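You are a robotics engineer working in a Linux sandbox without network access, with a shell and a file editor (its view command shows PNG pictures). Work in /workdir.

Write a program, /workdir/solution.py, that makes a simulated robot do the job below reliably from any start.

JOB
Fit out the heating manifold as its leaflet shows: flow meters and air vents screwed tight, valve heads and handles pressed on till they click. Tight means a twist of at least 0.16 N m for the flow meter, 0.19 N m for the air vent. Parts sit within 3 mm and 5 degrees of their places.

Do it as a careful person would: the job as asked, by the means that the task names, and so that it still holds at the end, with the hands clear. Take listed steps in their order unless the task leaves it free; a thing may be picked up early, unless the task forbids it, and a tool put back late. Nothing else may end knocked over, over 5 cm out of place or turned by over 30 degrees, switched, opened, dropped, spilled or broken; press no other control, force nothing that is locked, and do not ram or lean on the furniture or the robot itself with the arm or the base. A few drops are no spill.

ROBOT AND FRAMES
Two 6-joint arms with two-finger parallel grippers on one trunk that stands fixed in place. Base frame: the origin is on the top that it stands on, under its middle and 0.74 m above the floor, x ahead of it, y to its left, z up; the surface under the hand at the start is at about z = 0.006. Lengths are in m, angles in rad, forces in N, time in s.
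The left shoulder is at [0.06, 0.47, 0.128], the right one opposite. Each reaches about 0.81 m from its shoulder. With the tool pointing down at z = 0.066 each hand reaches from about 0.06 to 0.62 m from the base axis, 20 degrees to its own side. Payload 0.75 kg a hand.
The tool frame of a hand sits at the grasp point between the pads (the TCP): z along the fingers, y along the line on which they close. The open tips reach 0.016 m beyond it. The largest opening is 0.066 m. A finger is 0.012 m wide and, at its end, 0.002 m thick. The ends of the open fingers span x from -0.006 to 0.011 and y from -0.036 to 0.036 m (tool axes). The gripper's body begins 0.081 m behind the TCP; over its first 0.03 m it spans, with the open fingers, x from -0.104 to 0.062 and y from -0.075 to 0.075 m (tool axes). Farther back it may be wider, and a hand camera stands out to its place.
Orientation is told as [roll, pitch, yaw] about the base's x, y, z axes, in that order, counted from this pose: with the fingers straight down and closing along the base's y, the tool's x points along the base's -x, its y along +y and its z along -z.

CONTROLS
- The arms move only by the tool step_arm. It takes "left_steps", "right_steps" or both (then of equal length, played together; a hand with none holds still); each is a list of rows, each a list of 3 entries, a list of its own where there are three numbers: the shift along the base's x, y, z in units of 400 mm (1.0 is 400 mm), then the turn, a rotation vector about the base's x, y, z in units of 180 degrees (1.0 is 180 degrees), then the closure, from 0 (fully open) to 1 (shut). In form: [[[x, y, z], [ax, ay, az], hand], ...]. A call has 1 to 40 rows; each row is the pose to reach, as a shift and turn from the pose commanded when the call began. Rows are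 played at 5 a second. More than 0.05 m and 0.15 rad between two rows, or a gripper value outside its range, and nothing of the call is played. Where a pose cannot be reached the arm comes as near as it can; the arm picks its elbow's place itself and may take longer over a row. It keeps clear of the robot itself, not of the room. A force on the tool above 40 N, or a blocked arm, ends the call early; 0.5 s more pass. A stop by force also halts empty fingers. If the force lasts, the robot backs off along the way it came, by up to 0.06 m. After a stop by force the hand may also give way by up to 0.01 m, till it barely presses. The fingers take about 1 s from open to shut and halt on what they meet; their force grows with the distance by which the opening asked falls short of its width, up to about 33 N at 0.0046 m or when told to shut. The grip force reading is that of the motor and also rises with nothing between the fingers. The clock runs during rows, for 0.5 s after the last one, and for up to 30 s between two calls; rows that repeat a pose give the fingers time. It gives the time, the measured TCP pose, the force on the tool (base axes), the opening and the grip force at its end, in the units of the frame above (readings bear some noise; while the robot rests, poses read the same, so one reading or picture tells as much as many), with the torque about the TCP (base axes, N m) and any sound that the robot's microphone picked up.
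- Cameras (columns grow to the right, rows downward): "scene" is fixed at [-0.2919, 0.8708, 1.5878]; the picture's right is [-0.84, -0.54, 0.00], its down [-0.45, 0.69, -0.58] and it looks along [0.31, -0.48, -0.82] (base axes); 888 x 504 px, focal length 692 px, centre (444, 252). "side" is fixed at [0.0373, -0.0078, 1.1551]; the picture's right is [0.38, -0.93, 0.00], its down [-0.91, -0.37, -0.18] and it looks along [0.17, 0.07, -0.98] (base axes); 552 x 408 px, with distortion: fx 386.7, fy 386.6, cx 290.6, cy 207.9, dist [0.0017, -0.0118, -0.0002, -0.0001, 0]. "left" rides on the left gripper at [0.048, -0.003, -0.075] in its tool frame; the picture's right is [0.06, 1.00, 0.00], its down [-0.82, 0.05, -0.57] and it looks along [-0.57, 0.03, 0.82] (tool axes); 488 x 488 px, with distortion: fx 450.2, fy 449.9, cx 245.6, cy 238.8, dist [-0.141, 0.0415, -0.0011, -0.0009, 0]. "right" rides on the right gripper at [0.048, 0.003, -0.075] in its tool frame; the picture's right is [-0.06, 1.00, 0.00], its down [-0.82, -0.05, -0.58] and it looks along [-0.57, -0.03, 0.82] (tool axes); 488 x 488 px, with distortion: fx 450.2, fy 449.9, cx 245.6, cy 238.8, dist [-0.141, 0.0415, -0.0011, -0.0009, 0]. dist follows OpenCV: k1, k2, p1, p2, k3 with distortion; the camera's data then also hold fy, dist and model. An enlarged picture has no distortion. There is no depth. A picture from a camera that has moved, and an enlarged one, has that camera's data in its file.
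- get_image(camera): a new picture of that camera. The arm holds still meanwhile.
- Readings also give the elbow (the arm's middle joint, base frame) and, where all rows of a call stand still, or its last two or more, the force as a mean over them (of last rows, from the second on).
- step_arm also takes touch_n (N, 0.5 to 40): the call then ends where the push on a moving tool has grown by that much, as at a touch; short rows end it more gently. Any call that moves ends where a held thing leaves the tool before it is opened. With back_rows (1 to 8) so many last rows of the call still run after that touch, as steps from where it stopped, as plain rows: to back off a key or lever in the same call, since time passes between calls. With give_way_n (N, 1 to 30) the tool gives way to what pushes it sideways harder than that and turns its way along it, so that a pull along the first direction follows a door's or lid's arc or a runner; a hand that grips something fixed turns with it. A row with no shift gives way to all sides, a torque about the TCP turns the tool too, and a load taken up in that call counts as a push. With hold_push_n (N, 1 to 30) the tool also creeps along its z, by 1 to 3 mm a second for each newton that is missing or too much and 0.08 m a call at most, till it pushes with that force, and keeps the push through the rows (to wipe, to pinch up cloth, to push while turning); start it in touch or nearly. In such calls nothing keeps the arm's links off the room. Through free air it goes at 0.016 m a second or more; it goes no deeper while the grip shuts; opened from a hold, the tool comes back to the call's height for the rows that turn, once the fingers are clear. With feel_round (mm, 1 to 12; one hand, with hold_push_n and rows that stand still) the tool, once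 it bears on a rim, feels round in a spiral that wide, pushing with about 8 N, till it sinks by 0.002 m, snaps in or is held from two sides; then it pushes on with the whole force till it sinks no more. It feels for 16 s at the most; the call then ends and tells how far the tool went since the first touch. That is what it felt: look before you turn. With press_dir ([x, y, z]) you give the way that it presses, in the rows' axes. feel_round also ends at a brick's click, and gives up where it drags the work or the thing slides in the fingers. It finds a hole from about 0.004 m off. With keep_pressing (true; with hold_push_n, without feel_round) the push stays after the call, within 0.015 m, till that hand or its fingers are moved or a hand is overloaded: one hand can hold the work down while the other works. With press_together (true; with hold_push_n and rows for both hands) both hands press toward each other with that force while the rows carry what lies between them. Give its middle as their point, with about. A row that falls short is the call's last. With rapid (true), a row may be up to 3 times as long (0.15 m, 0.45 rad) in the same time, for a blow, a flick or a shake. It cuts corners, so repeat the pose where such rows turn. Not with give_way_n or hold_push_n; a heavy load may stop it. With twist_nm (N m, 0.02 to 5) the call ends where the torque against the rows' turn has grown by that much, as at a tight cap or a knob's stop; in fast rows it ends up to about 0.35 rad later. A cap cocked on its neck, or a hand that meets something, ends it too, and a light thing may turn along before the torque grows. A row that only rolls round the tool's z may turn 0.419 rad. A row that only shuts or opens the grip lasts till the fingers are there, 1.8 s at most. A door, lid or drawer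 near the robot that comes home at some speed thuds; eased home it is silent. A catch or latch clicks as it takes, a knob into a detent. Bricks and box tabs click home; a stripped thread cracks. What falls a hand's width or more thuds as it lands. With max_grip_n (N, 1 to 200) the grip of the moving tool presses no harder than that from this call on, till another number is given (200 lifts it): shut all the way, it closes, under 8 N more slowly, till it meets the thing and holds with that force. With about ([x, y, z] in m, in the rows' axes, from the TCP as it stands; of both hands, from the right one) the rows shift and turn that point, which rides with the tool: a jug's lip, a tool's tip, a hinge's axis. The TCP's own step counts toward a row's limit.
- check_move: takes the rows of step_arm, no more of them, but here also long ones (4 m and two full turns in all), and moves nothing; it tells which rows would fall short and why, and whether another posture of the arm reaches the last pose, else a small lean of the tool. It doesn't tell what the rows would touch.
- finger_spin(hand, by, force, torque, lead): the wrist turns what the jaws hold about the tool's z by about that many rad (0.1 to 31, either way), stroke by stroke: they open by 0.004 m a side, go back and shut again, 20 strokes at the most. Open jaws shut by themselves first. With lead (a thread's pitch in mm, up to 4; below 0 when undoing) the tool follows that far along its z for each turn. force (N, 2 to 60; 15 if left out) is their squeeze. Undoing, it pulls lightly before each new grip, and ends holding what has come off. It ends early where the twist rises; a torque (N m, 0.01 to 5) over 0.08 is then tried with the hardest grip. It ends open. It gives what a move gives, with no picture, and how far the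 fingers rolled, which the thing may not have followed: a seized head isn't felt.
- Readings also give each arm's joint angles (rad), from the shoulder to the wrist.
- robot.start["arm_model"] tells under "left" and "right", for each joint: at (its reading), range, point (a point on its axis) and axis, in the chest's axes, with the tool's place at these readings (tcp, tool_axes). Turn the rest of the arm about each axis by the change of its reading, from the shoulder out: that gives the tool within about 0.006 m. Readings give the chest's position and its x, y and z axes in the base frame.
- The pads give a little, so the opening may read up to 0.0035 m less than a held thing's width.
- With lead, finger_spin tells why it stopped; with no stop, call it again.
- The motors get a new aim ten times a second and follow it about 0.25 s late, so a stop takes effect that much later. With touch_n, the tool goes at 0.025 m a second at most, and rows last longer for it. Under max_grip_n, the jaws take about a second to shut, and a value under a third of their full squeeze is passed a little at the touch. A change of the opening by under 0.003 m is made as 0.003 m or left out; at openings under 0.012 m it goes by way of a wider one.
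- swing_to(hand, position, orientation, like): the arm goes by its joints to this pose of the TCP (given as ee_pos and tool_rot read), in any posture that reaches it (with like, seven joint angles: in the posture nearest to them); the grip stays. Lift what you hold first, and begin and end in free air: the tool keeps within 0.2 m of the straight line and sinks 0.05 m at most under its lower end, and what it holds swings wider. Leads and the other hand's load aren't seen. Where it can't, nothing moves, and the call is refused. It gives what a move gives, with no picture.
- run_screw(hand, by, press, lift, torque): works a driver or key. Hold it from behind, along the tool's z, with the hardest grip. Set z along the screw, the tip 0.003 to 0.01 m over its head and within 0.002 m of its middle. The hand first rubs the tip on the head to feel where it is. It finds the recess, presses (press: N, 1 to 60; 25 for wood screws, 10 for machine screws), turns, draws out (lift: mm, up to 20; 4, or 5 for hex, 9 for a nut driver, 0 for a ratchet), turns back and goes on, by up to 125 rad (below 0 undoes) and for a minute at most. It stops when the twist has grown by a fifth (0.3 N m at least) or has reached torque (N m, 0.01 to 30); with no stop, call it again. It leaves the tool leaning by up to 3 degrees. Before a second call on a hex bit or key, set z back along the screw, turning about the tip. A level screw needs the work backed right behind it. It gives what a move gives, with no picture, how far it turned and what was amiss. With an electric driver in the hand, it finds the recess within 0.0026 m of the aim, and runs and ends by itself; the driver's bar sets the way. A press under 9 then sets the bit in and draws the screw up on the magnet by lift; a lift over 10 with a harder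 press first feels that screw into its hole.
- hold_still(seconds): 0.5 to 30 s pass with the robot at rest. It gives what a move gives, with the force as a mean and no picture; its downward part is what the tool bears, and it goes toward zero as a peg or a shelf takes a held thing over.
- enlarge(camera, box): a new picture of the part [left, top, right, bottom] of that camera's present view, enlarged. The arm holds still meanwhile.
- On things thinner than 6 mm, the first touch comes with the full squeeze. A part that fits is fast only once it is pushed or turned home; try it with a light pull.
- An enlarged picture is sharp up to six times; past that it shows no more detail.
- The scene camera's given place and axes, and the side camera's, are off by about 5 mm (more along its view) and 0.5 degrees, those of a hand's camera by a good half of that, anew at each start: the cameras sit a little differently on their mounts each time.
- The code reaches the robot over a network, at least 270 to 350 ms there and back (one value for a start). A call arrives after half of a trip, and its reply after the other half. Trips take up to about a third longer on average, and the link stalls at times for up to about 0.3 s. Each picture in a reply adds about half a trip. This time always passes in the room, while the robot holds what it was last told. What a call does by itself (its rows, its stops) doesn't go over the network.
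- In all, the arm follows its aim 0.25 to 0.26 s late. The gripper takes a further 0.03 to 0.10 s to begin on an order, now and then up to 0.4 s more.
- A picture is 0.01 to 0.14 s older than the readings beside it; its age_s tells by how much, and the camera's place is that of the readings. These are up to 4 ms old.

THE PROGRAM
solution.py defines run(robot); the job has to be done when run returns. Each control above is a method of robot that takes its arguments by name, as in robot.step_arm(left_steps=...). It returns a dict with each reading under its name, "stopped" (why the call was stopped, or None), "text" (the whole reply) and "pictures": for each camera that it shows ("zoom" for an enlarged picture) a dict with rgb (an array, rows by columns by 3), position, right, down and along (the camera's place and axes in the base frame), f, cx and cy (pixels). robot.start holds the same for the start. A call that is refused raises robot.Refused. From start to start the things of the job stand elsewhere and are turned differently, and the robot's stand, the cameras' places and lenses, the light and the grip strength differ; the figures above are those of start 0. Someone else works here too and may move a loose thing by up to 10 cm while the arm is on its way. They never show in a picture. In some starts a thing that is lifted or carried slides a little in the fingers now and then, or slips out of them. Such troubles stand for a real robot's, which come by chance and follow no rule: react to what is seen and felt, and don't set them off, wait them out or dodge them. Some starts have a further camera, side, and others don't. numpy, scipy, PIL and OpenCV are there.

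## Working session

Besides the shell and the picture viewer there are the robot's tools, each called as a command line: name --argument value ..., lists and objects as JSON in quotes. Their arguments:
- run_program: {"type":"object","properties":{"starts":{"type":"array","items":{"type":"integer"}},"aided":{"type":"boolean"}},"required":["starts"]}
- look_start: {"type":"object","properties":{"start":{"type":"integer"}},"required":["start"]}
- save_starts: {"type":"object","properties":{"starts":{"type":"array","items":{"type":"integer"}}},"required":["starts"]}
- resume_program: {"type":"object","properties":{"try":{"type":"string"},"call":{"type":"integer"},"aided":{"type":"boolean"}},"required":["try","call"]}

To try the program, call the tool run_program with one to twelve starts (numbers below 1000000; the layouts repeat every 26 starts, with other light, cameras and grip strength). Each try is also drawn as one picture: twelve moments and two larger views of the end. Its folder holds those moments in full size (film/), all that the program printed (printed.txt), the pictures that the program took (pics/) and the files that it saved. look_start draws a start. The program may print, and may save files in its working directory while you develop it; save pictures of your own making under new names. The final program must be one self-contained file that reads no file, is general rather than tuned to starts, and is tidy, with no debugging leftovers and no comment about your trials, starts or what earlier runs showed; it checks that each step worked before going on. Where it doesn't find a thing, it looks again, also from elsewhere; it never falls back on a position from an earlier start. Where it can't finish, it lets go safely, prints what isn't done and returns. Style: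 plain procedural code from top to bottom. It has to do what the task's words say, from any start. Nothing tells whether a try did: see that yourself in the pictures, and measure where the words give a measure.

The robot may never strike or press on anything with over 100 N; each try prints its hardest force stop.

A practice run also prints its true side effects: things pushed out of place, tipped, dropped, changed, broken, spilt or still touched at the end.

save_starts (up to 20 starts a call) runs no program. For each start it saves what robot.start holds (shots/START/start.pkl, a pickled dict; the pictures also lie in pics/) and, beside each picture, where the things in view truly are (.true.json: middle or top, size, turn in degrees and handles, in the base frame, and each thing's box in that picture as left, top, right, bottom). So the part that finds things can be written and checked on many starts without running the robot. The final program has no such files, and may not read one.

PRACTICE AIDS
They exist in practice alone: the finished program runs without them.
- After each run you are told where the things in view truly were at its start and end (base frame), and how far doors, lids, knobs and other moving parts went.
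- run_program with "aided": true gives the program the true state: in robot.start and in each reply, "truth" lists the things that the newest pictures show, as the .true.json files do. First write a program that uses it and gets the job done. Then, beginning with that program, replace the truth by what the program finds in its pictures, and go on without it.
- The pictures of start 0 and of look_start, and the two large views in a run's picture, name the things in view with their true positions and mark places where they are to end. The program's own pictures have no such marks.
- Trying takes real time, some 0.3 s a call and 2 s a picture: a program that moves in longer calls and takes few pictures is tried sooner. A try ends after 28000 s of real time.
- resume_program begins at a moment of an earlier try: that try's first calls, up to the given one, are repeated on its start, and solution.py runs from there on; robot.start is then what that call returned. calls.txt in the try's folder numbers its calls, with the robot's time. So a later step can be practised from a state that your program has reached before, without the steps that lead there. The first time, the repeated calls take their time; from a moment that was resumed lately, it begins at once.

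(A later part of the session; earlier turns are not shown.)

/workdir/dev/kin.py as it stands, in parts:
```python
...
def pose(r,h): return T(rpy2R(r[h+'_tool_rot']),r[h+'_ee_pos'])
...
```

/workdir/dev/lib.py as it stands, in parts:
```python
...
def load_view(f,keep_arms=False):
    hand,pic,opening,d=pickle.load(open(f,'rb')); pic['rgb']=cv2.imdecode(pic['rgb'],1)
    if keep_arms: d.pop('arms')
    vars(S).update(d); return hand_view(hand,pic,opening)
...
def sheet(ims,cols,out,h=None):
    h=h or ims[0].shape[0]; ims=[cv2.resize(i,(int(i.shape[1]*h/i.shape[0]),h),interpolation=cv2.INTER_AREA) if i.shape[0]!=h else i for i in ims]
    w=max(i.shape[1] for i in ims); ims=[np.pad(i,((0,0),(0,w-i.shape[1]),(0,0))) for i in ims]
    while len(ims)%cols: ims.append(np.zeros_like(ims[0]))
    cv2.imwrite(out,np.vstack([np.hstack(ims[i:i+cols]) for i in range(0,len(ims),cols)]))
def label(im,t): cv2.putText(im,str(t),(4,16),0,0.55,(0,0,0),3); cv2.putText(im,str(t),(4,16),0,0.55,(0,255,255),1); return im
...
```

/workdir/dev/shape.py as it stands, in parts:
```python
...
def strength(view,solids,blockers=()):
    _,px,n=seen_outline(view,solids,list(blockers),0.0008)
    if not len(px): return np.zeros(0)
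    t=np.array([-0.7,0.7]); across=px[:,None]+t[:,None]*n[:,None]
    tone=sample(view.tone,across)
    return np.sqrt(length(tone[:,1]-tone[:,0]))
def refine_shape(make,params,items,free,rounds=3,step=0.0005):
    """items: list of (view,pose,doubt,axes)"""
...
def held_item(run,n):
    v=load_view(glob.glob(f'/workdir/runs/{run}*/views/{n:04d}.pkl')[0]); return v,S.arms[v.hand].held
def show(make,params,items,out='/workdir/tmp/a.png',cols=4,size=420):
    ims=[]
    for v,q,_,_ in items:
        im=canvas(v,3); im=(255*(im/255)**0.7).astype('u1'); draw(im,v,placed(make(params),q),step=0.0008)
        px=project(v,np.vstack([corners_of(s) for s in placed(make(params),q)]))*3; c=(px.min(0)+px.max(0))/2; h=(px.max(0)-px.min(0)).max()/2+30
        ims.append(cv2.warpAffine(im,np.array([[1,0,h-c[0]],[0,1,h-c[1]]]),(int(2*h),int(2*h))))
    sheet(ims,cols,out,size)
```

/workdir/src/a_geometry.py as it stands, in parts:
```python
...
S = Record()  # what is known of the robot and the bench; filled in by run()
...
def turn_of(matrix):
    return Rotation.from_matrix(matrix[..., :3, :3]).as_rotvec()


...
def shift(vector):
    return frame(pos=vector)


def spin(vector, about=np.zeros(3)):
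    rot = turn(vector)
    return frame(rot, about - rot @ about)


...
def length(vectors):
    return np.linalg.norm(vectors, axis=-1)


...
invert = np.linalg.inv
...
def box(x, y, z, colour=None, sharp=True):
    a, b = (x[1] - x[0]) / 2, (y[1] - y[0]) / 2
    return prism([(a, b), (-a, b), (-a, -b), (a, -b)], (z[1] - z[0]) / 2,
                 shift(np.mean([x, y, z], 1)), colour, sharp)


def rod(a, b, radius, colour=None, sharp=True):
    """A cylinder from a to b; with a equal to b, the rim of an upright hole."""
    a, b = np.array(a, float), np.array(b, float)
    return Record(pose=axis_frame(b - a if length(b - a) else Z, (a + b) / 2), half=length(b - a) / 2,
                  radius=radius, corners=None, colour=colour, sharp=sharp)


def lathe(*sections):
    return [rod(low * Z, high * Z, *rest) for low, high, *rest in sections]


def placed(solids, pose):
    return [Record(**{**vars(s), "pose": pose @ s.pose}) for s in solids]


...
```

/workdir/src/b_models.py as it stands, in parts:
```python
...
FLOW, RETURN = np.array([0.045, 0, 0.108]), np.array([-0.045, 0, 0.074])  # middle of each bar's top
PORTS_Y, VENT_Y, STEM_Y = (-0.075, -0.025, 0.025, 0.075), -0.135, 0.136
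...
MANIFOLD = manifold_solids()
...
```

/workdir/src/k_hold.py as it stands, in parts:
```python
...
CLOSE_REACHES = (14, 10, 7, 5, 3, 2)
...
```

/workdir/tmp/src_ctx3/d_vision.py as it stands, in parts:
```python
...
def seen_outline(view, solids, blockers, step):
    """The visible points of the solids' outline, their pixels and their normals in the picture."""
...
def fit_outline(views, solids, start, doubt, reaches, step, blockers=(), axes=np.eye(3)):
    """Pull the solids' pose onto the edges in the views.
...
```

View /workdir/tmp/a.png

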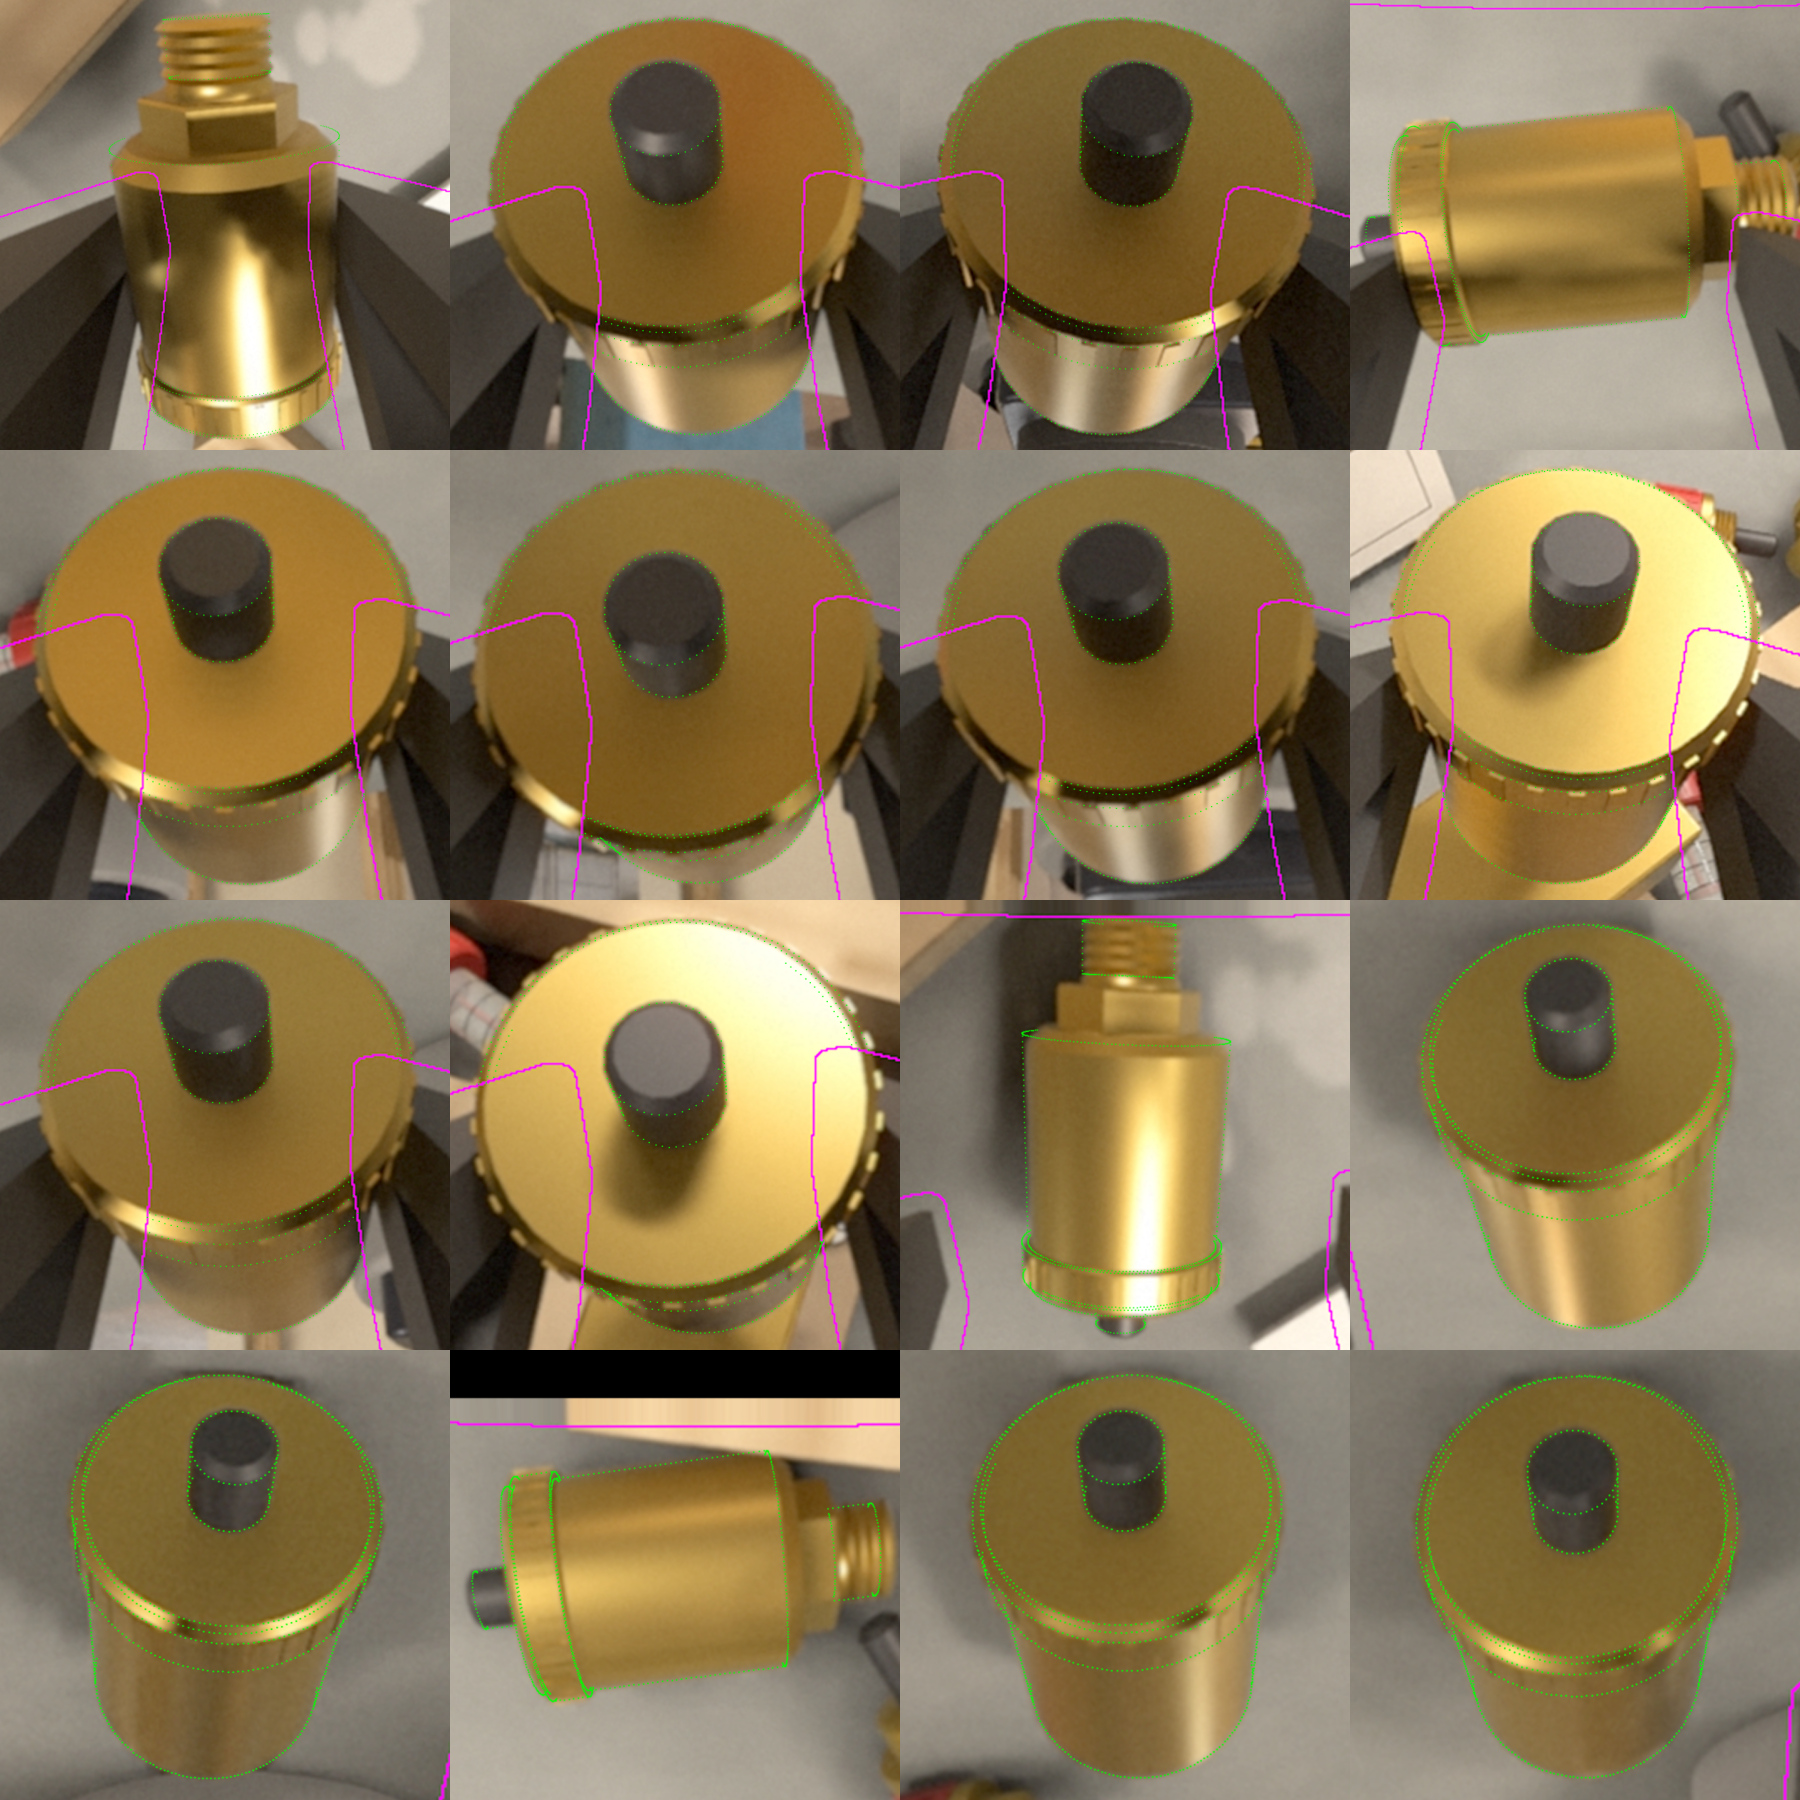

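```bash
cd /workdir; cat > tmp/h3.py <<'E'
exec(open('/workdir/dev/shape.py').read())
def make(p):
    return lathe((p['lo'],p['z1'],p['r1'],'brass'),(p['z1'],p['z2'],p['r2'],'brass',False),(p['z2'],p['z3'],p['r3'],'brass',False),(p['z3'],p['z4'],p['r4'],'brass'),
       (p['z4'],p['z5'],p['r5'],'brass'),(p['z5'],p['z6'],p['r6'],'brass'),(p['z6'],p['hi'],p['r7'],'dark'))
P={k:v/1000 for k,v in dict(lo=-33,z1=-24,z2=-17.5,z3=-15,z4=17.3,z5=23.5,z6=25,hi=32.7,r1=6.8,r2=9.5,r3=14,r4=16,r5=17,r6=15.8,r7=4.4).items()}
items=[]
for n in (117,120,123,189,283,286,329,222):
    v,part=held_item('030',n); 
    if n in (120,123): part.grip=invert(items[0][0].tool)@items[0][1]
    fits=[fit_outline([v],make(P),v.tool@shift((x,0,z))@spin(a*Y)@part.grip,(0.003,0.0007,0.003,0.02,0.1,0.02),(7,5,3,2),0.0012,axes=v.tool[:3,:3]) for x,z,a in product((-.004,-.002,0,.002,.004),(-.004,0,.004),(-.1,0,.1))]
    fits.sort(key=lambda f:-f.share)
    print(n,[(round(float(f.share),2),*np.round((invert(v.tool)@f.pose)[[0,2],3]*1000,1).tolist(),round(float(np.degrees(np.arctan2(*(invert(v.tool)@f.pose)[[0,2],2]))))) for f in fits[:40:6]])
    items.append((v,fits[0].pose,(0.003,0.0007,0.003,0.02,0.05,0.02),v.tool[:3,:3]))
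for n in (109,181,276,296):
    v=load_view(f'/workdir/runs/030_start26/views/{n:04d}.pkl'); part=min((p for p in S.parts if p.kind=='air vent'),key=lambda p:length(p.pose[:3,3]-v.tool[:3,3]))
    q=max((fit_outline([v],make(P),part.pose@shift(z*Z),[0.006, 0.006, 0.0015, 0.04, 0.04, 0.15],CLOSE_REACHES,0.002) for z in np.arange(-4,5)*0.002),key=lambda f:f.share).pose
    items.append((v,q,(0.003,0.003,0.001,0.02,0.02,0.05),np.eye(3)))
start=[i[1] for i in items]
P,items=refine_shape(make,P,items,[k for k in P if k not in ('z1','r2','r3','z2','r4')],3)
for (v,q,_,_),s in zip(items,start): print(np.round((invert(v.tool)@q-invert(v.tool)@s)[:3,3]*1000,1),np.round(np.degrees(turn_of(invert(s)@q)),1),round(q[2,3]*1000,1))
show(make,P,items,cols=4,size=450)
E
time python3 tmp/h3.py
```

```text
117 [(0.55, 2.5, 3.0, -96), (0.45, 0.9, 5.1, -101), (0.37, 9.3, -2.6, -96), (0.3, 9.0, 2.8, -92), (0.28, 8.8, 3.7, -96), (0.25, 4.1, 8.4, -103), (0.21, 8.7, -1.4, -104)]
120 [(0.48, -1.5, 6.9, -102), (0.42, 4.1, 0.8, -91), (0.36, 3.7, 1.0, -95), (0.28, 6.8, 6.4, -102), (0.26, 4.2, 2.8, -92), (0.24, 1.6, 5.7, -90), (0.21, 2.8, -1.5, -94)]
123 [(0.48, 2.9, 2.7, -95), (0.4, 6.2, 0.2, -99), (0.36, 0.2, 4.1, -101), (0.32, 6.5, 7.0, -94), (0.29, 4.0, 8.4, -103), (0.25, 4.7, 6.9, -90), (0.21, 2.8, -1.0, -95)]
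189 [(0.68, 2.7, 6.8, 126), (0.42, 2.1, 8.2, 124), (0.31, 1.6, 13.2, 128), (0.21, 6.1, 9.9, 133), (0.18, 2.7, 8.5, 125), (0.15, 1.4, 11.9, 133), (0.1, 7.0, 13.3, 135)]
283 [(0.45, 6.9, 25.5, -101), (0.37, 5.6, 28.3, -109), (0.31, 7.2, 28.4, -94), (0.25, 8.2, 23.4, -102), (0.23, 7.0, 23.4, -108), (0.2, 5.2, 25.6, -98), (0.16, 2.8, 23.4, -112)]
286 [(0.54, 6.4, 26.7, -156), (0.53, 6.4, 26.7, -154), (0.3, 6.7, 28.1, -138), (0.27, 8.9, 22.2, -157), (0.19, 3.5, 26.7, -148), (0.16, 7.6, 31.8, -153), (0.13, -0.4, 23.8, -146)]
329 [(0.56, 0.6, 7.2, 134), (0.35, 1.4, 10.5, 140), (0.27, 1.7, 9.4, 142), (0.22, 0.9, 5.7, 137), (0.18, -0.4, 12.5, 135), (0.11, 3.4, 12.2, 139), (0.08, -4.1, 3.7, 129)]
222 [(0.71, -1.1, 13.7, 127), (0.42, -2.1, 16.1, 123), (0.36, -1.8, 16.4, 126), (0.29, -0.2, 18.6, 137), (0.25, 3.2, 14.9, 133), (0.2, -6.5, 19.8, 128), (0.16, 1.6, 14.7, 124)]
0 0.2636 {'lo': -33.0, 'z1': -24.0, 'z2': -17.5, 'z3': -15.0, 'z4': 17.3, 'z5': 23.75, 'z6': 25.0, 'hi': 32.95, 'r1': 4.8, 'r2': 9.5, 'r3': 14.0, 'r4': 16.0, 'r5': 17.0, 'r6': 15.8, 'r7': 4.4}
1 0.266 {'lo': -33.0, 'z1': -24.0, 'z2': -17.5, 'z3': -15.0, 'z4': 17.3, 'z5': 23.75, 'z6': 25.12, 'hi': 32.95, 'r1': 3.8, 'r2': 9.5, 'r3': 14.0, 'r4': 16.0, 'r5': 17.0, 'r6': 15.8, 'r7': 4.4}
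2 0.268 {'lo': -33.0, 'z1': -24.0, 'z2': -17.5, 'z3': -15.0, 'z4': 17.3, 'z5': 23.92, 'z6': 25.29, 'hi': 33.03, 'r1': 3.13, 'r2': 9.5, 'r3': 14.0, 'r4': 16.0, 'r5': 17.0, 'r6': 15.8, 'r7': 4.48}
[ 0.6 -0.  -0.4] [ 1.1  0.3 -0. ] 76.9
[-0.2 -0.1  0.3] [-0.3  0.3  0. ] 183.3
[ 0.5 -0.1 -0.4] [ 1.  -0.3 -0. ] 147.8
[-0.3 -0.   0.4] [ 0.1 -0.1 -0. ] 76.0
[-0.5 -0.2  0.8] [-0.5 -1.2  0.2] 64.3
[-0.1  0.1  0.1] [ 0.6 -0.1 -0.1] 60.4
[-0.6 -0.1  0.5] [-0.2  0.1  0. ] 69.9
[-0.3  0.   0.3] [ 0.  -0.1  0. ] 150.7
[-0.1 -0.   0.3] [0.2 0.  0. ] 16.7
[-0.3 -0.   0.5] [-0.1 -0.1 -0. ] 16.3
[ 0.2 -0.  -0.5] [-0.4 -0.1 -0. ] 16.4
[-0.3 -0.   0.5] [ 0.1  0.  -0. ] 16.1
real	0m12.514s
user	0m12.550s
sys	0m0.244s
```

View /workdir/tmp/a.png

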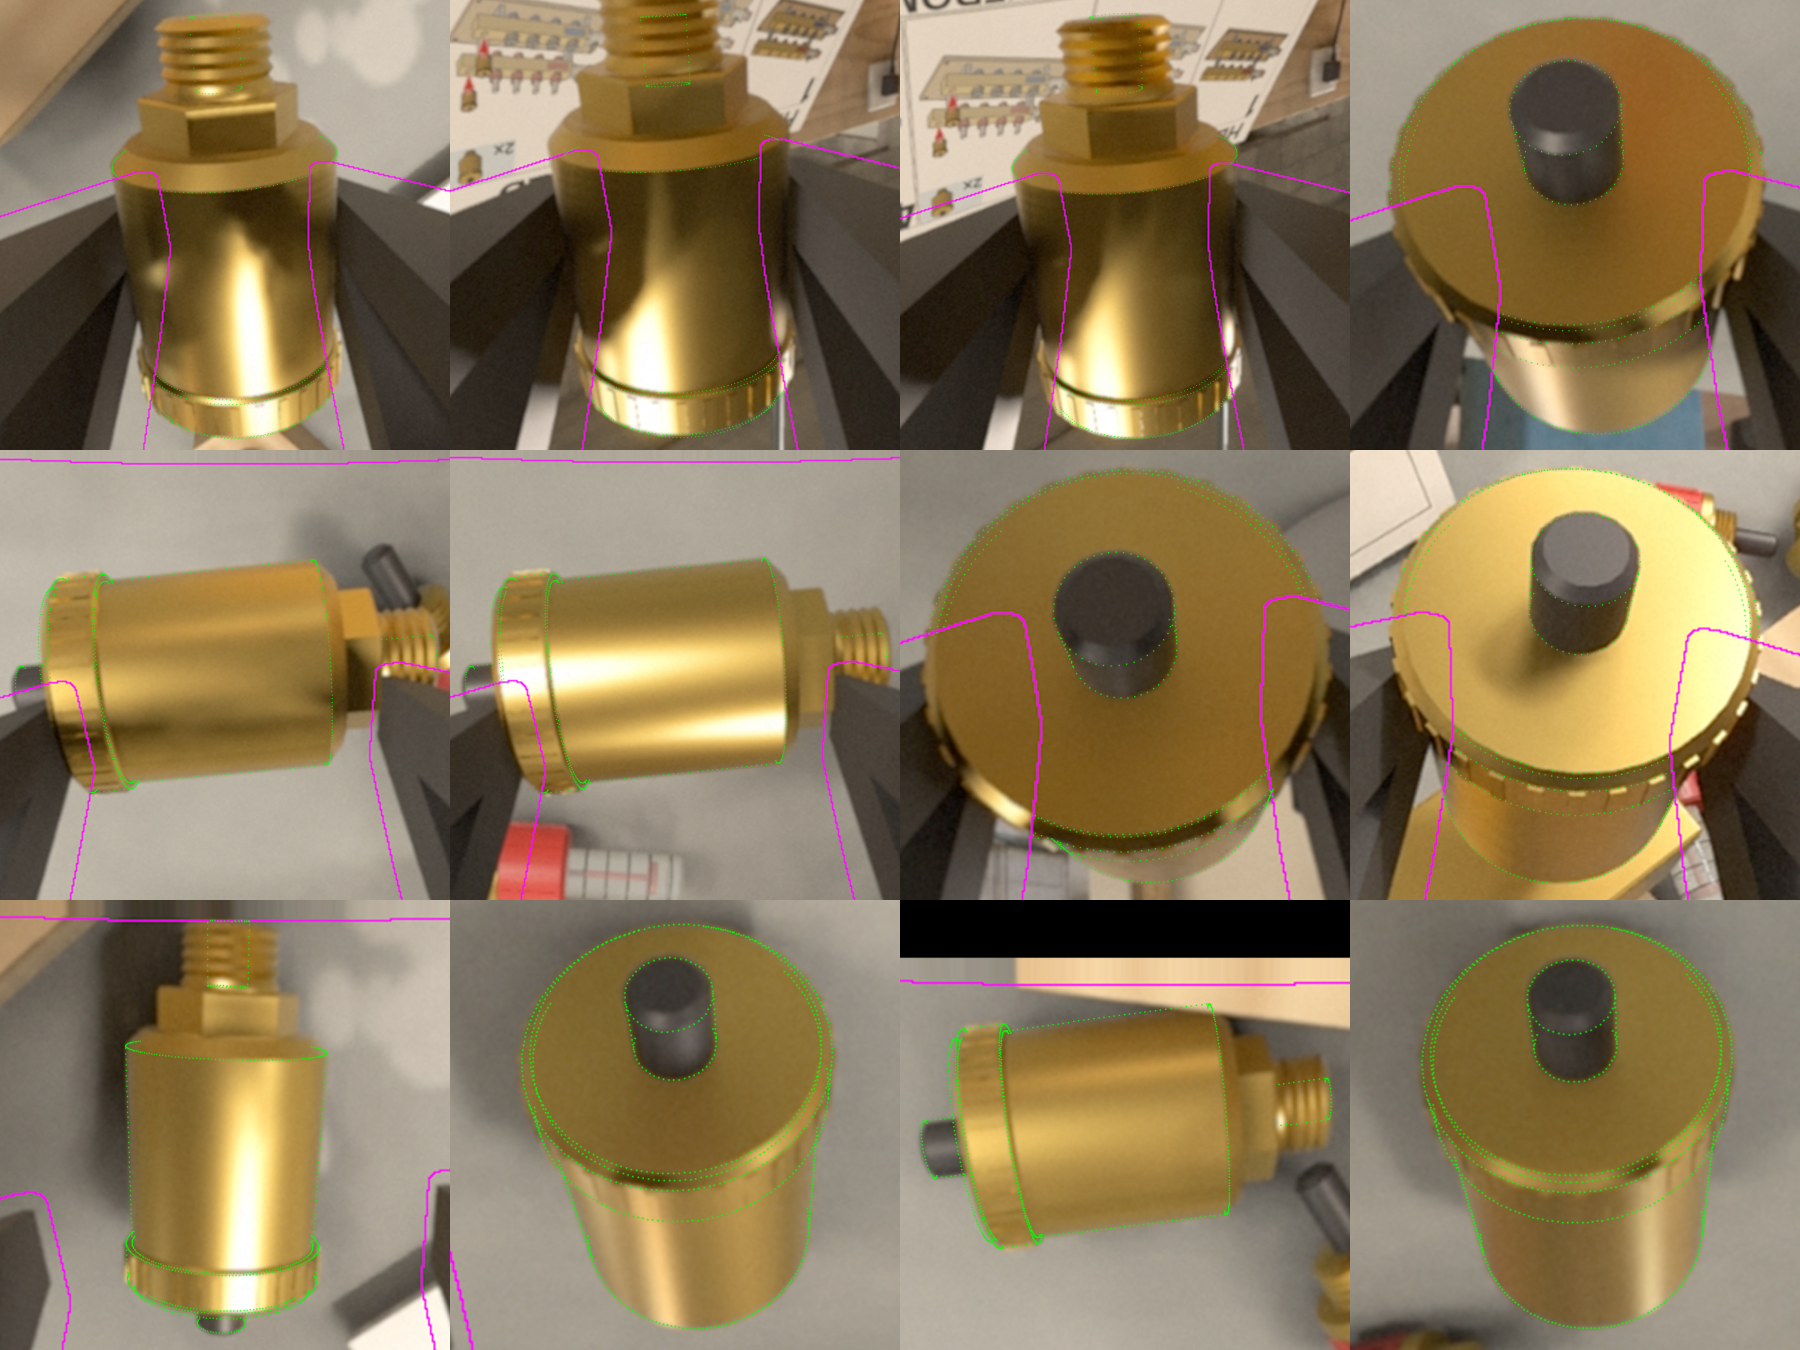

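```bash
cd /workdir; ls runs/016*/views runs/017*/views runs/018*/views runs/022*/views runs/028*/views runs/029*/views 2>&1 | tr '\n' ' '; cat > tmp/h1.py <<'E'
exec(open('/workdir/dev/lib.py').read())
ims=[]
for run,n in (('016',56),('016',60),('016',50),('022',118),('028',115),('029',127),('022',110)):
    fs=sorted(glob.glob(f'/workdir/runs/{run}*/views/*.pkl')); f=min(fs,key=lambda f:abs(int(f[-8:-4])-n))
    v=load_view(f); print(f,S.arms[v.hand].held is not None)
    im=v.rgb[0:440,50:490,::-1]; im=(255*(im/255)**0.7).astype('u1')
    im=cv2.resize(im,None,fx=2,fy=2,interpolation=cv2.INTER_CUBIC)
    ims.append(label(im,run+' '+f[-8:-4]))
sheet(ims,4,'/workdir/tmp/a.png',480)
E
python3 tmp/h1.py
```

```text
runs/016_start1/views: 0005.pkl 0007.pkl 0009.pkl 0011.pkl 0013.pkl 0015.pkl 0017.pkl 0019.pkl 0021.pkl 0024.pkl 0026.pkl 0028.pkl 0030.pkl 0032.pkl 0034.pkl 0036.pkl 0038.pkl 0040.pkl 0043.pkl 0056.pkl 0060.pkl 0088.pkl  runs/017_start1/views: 0004.pkl 0005.pkl 0006.pkl 0007.pkl 0009.pkl 0011.pkl 0012.pkl 0013.pkl 0014.pkl 0016.pkl 0018.pkl 0019.pkl 0020.pkl 0021.pkl 0023.pkl 0025.pkl 0026.pkl 0027.pkl 0028.pkl 0030.pkl 0032.pkl 0033.pkl 0034.pkl 0035.pkl 0037.pkl 0039.pkl 0040.pkl 0041.pkl 0042.pkl 0044.pkl 0046.pkl 0047.pkl 0048.pkl 0049.pkl 0051.pkl 0053.pkl 0054.pkl 0055.pkl 0056.pkl 0058.pkl  runs/018_start1/views: 0005.pkl 0009.pkl 0013.pkl 0017.pkl 0021.pkl 0025.pkl 0029.pkl 0033.pkl 0037.pkl 0041.pkl 0045.pkl 0049.pkl 0053.pkl 0057.pkl 0061.pkl 0065.pkl 0069.pkl 0073.pkl 0077.pkl 0080.pkl 0084.pkl 0088.pkl 0092.pkl 0096.pkl 0100.pkl 0104.pkl 0108.pkl 0112.pkl 0116.pkl 0120.pkl 0124.pkl 0128.pkl 0132.pkl 0136.pkl 0140.pkl 0144.pkl 0148.pkl 0152.pkl 0156.pkl 0160.pkl 0164.pkl 0168.pkl 0172.pkl 0176.pkl 0180.pkl 0184.pkl 0188.pkl 0192.pkl 0196.pkl 0200.pkl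 0204.pkl 0208.pkl 0212.pkl 0216.pkl 0220.pkl 0224.pkl 0228.pkl  runs/022_start26/views: 0109.pkl 0118.pkl 0121.pkl 0125.pkl 0129.pkl 0132.pkl 0136.pkl 0147.pkl 0153.pkl 0156.pkl 0159.pkl  runs/028_start26/views: 0108.pkl 0115.pkl 0119.pkl 0123.pkl 0131.pkl 0135.pkl  runs/029_start26/views: 0108.pkl 0115.pkl 0119.pkl 0127.pkl 0130.pkl 0134.pkl 0147.pkl /workdir/runs/016_start1/views/0056.pkl True
/workdir/runs/016_start1/views/0060.pkl True
/workdir/runs/016_start1/views/0056.pkl True
/workdir/runs/022_start26/views/0118.pkl True
/workdir/runs/028_start26/views/0115.pkl True
/workdir/runs/029_start26/views/0127.pkl True
/workdir/runs/022_start26/views/0109.pkl False
```

View /workdir/tmp/a.png

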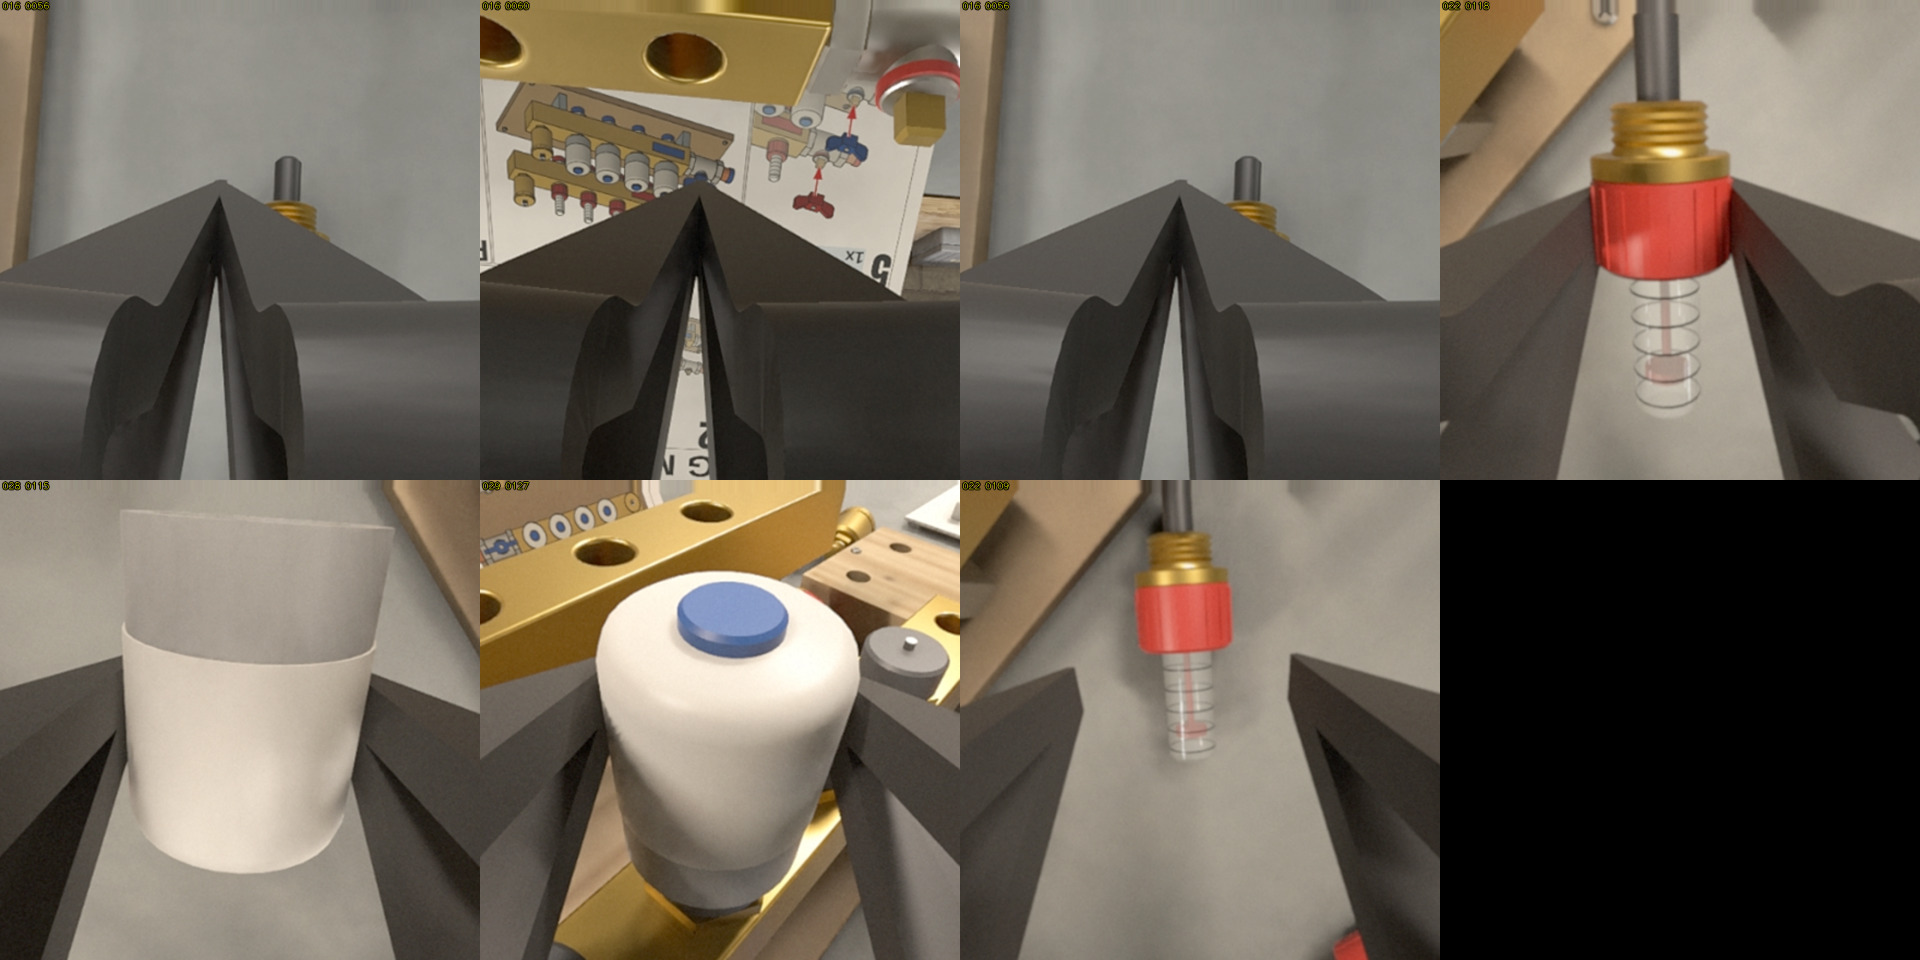

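```bash
cd /workdir; cat > tmp/h4.py <<'E'
exec(open('/workdir/dev/shape.py').read())
def make(p):
    one=[box((p['x']-p['sx'],p['x']+p['sx']),(p['y']-p['sy'],p['y']+p['sy']),(p['c1'],p['top'])),rod((p['x'],p['y'],p['c0']),(p['x'],p['y'],p['c1']),p['cr'])]
    return [s for top in (FLOW,RETURN) for s in placed(one,shift(top))]
P={k:v/1000 for k,v in dict(x=0,y=136,sx=3.5,sy=5,top=15.3,c0=1,c1=4,cr=9.7).items()}
items=[]
fs=sorted(glob.glob('/workdir/runs/030*/views/*.pkl'))+[f for f in sorted(glob.glob('/workdir/runs/020*/views/*.pkl')) if int(f[-8:-4])>15]
for f in fs:
    v=load_view(f)
    near=[length(v.pose[:3,3]-t-STEM_Y*Y) for t in (FLOW,RETURN)]
    if min(near)>0.22 or getattr(S.arms[v.hand],'held',None) is not None or len(seen_outline(v,make(P),MANIFOLD,0.001)[0])<60: continue
    fit=fit_outline([v],MANIFOLD,np.eye(4),[0.004]*3+[0.01]*3,(7,5,3,2,2),0.003)
    if fit.share>0.55: items.append((v,fit.pose))
print(len(items))
def score(p): return np.mean([strength(v,placed(make(p),q),placed(MANIFOLD,q)[8:9]).mean() for v,q in items])
for r in range(3):
    for k in P:
        P[k]=max((score({**P,k:P[k]+d}),P[k]+d) for d in 0.0005*np.array([-4,-3,-2,-1,-.5,0,.5,1,2,3,4])/(1+r))[1]
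    print(round(score(P),3),{k:round(float(v)*1000,2) for k,v in P.items()})
items.sort(key=lambda i:length(i[0].pose[:3,3]-STEM_Y*Y-0.09*Z))
show(make,P,[(v,q,0,0) for v,q in items[:8]],cols=4,size=450)
E
time python3 tmp/h4.py
```

```text
13
0.31 {'x': -0.25, 'y': 135.5, 'sx': 3.5, 'sy': 5.0, 'top': 15.3, 'c0': 0.5, 'c1': 5.0, 'cr': 9.95}
0.315 {'x': -0.12, 'y': 135.25, 'sx': 3.38, 'sy': 5.0, 'top': 15.05, 'c0': 0.75, 'c1': 5.25, 'cr': 10.07}
0.316 {'x': -0.21, 'y': 135.25, 'sx': 3.38, 'sy': 5.08, 'top': 14.88, 'c0': 0.83, 'c1': 5.25, 'cr': 10.07}
real	0m9.522s
user	0m10.008s
sys	0m0.473s
```

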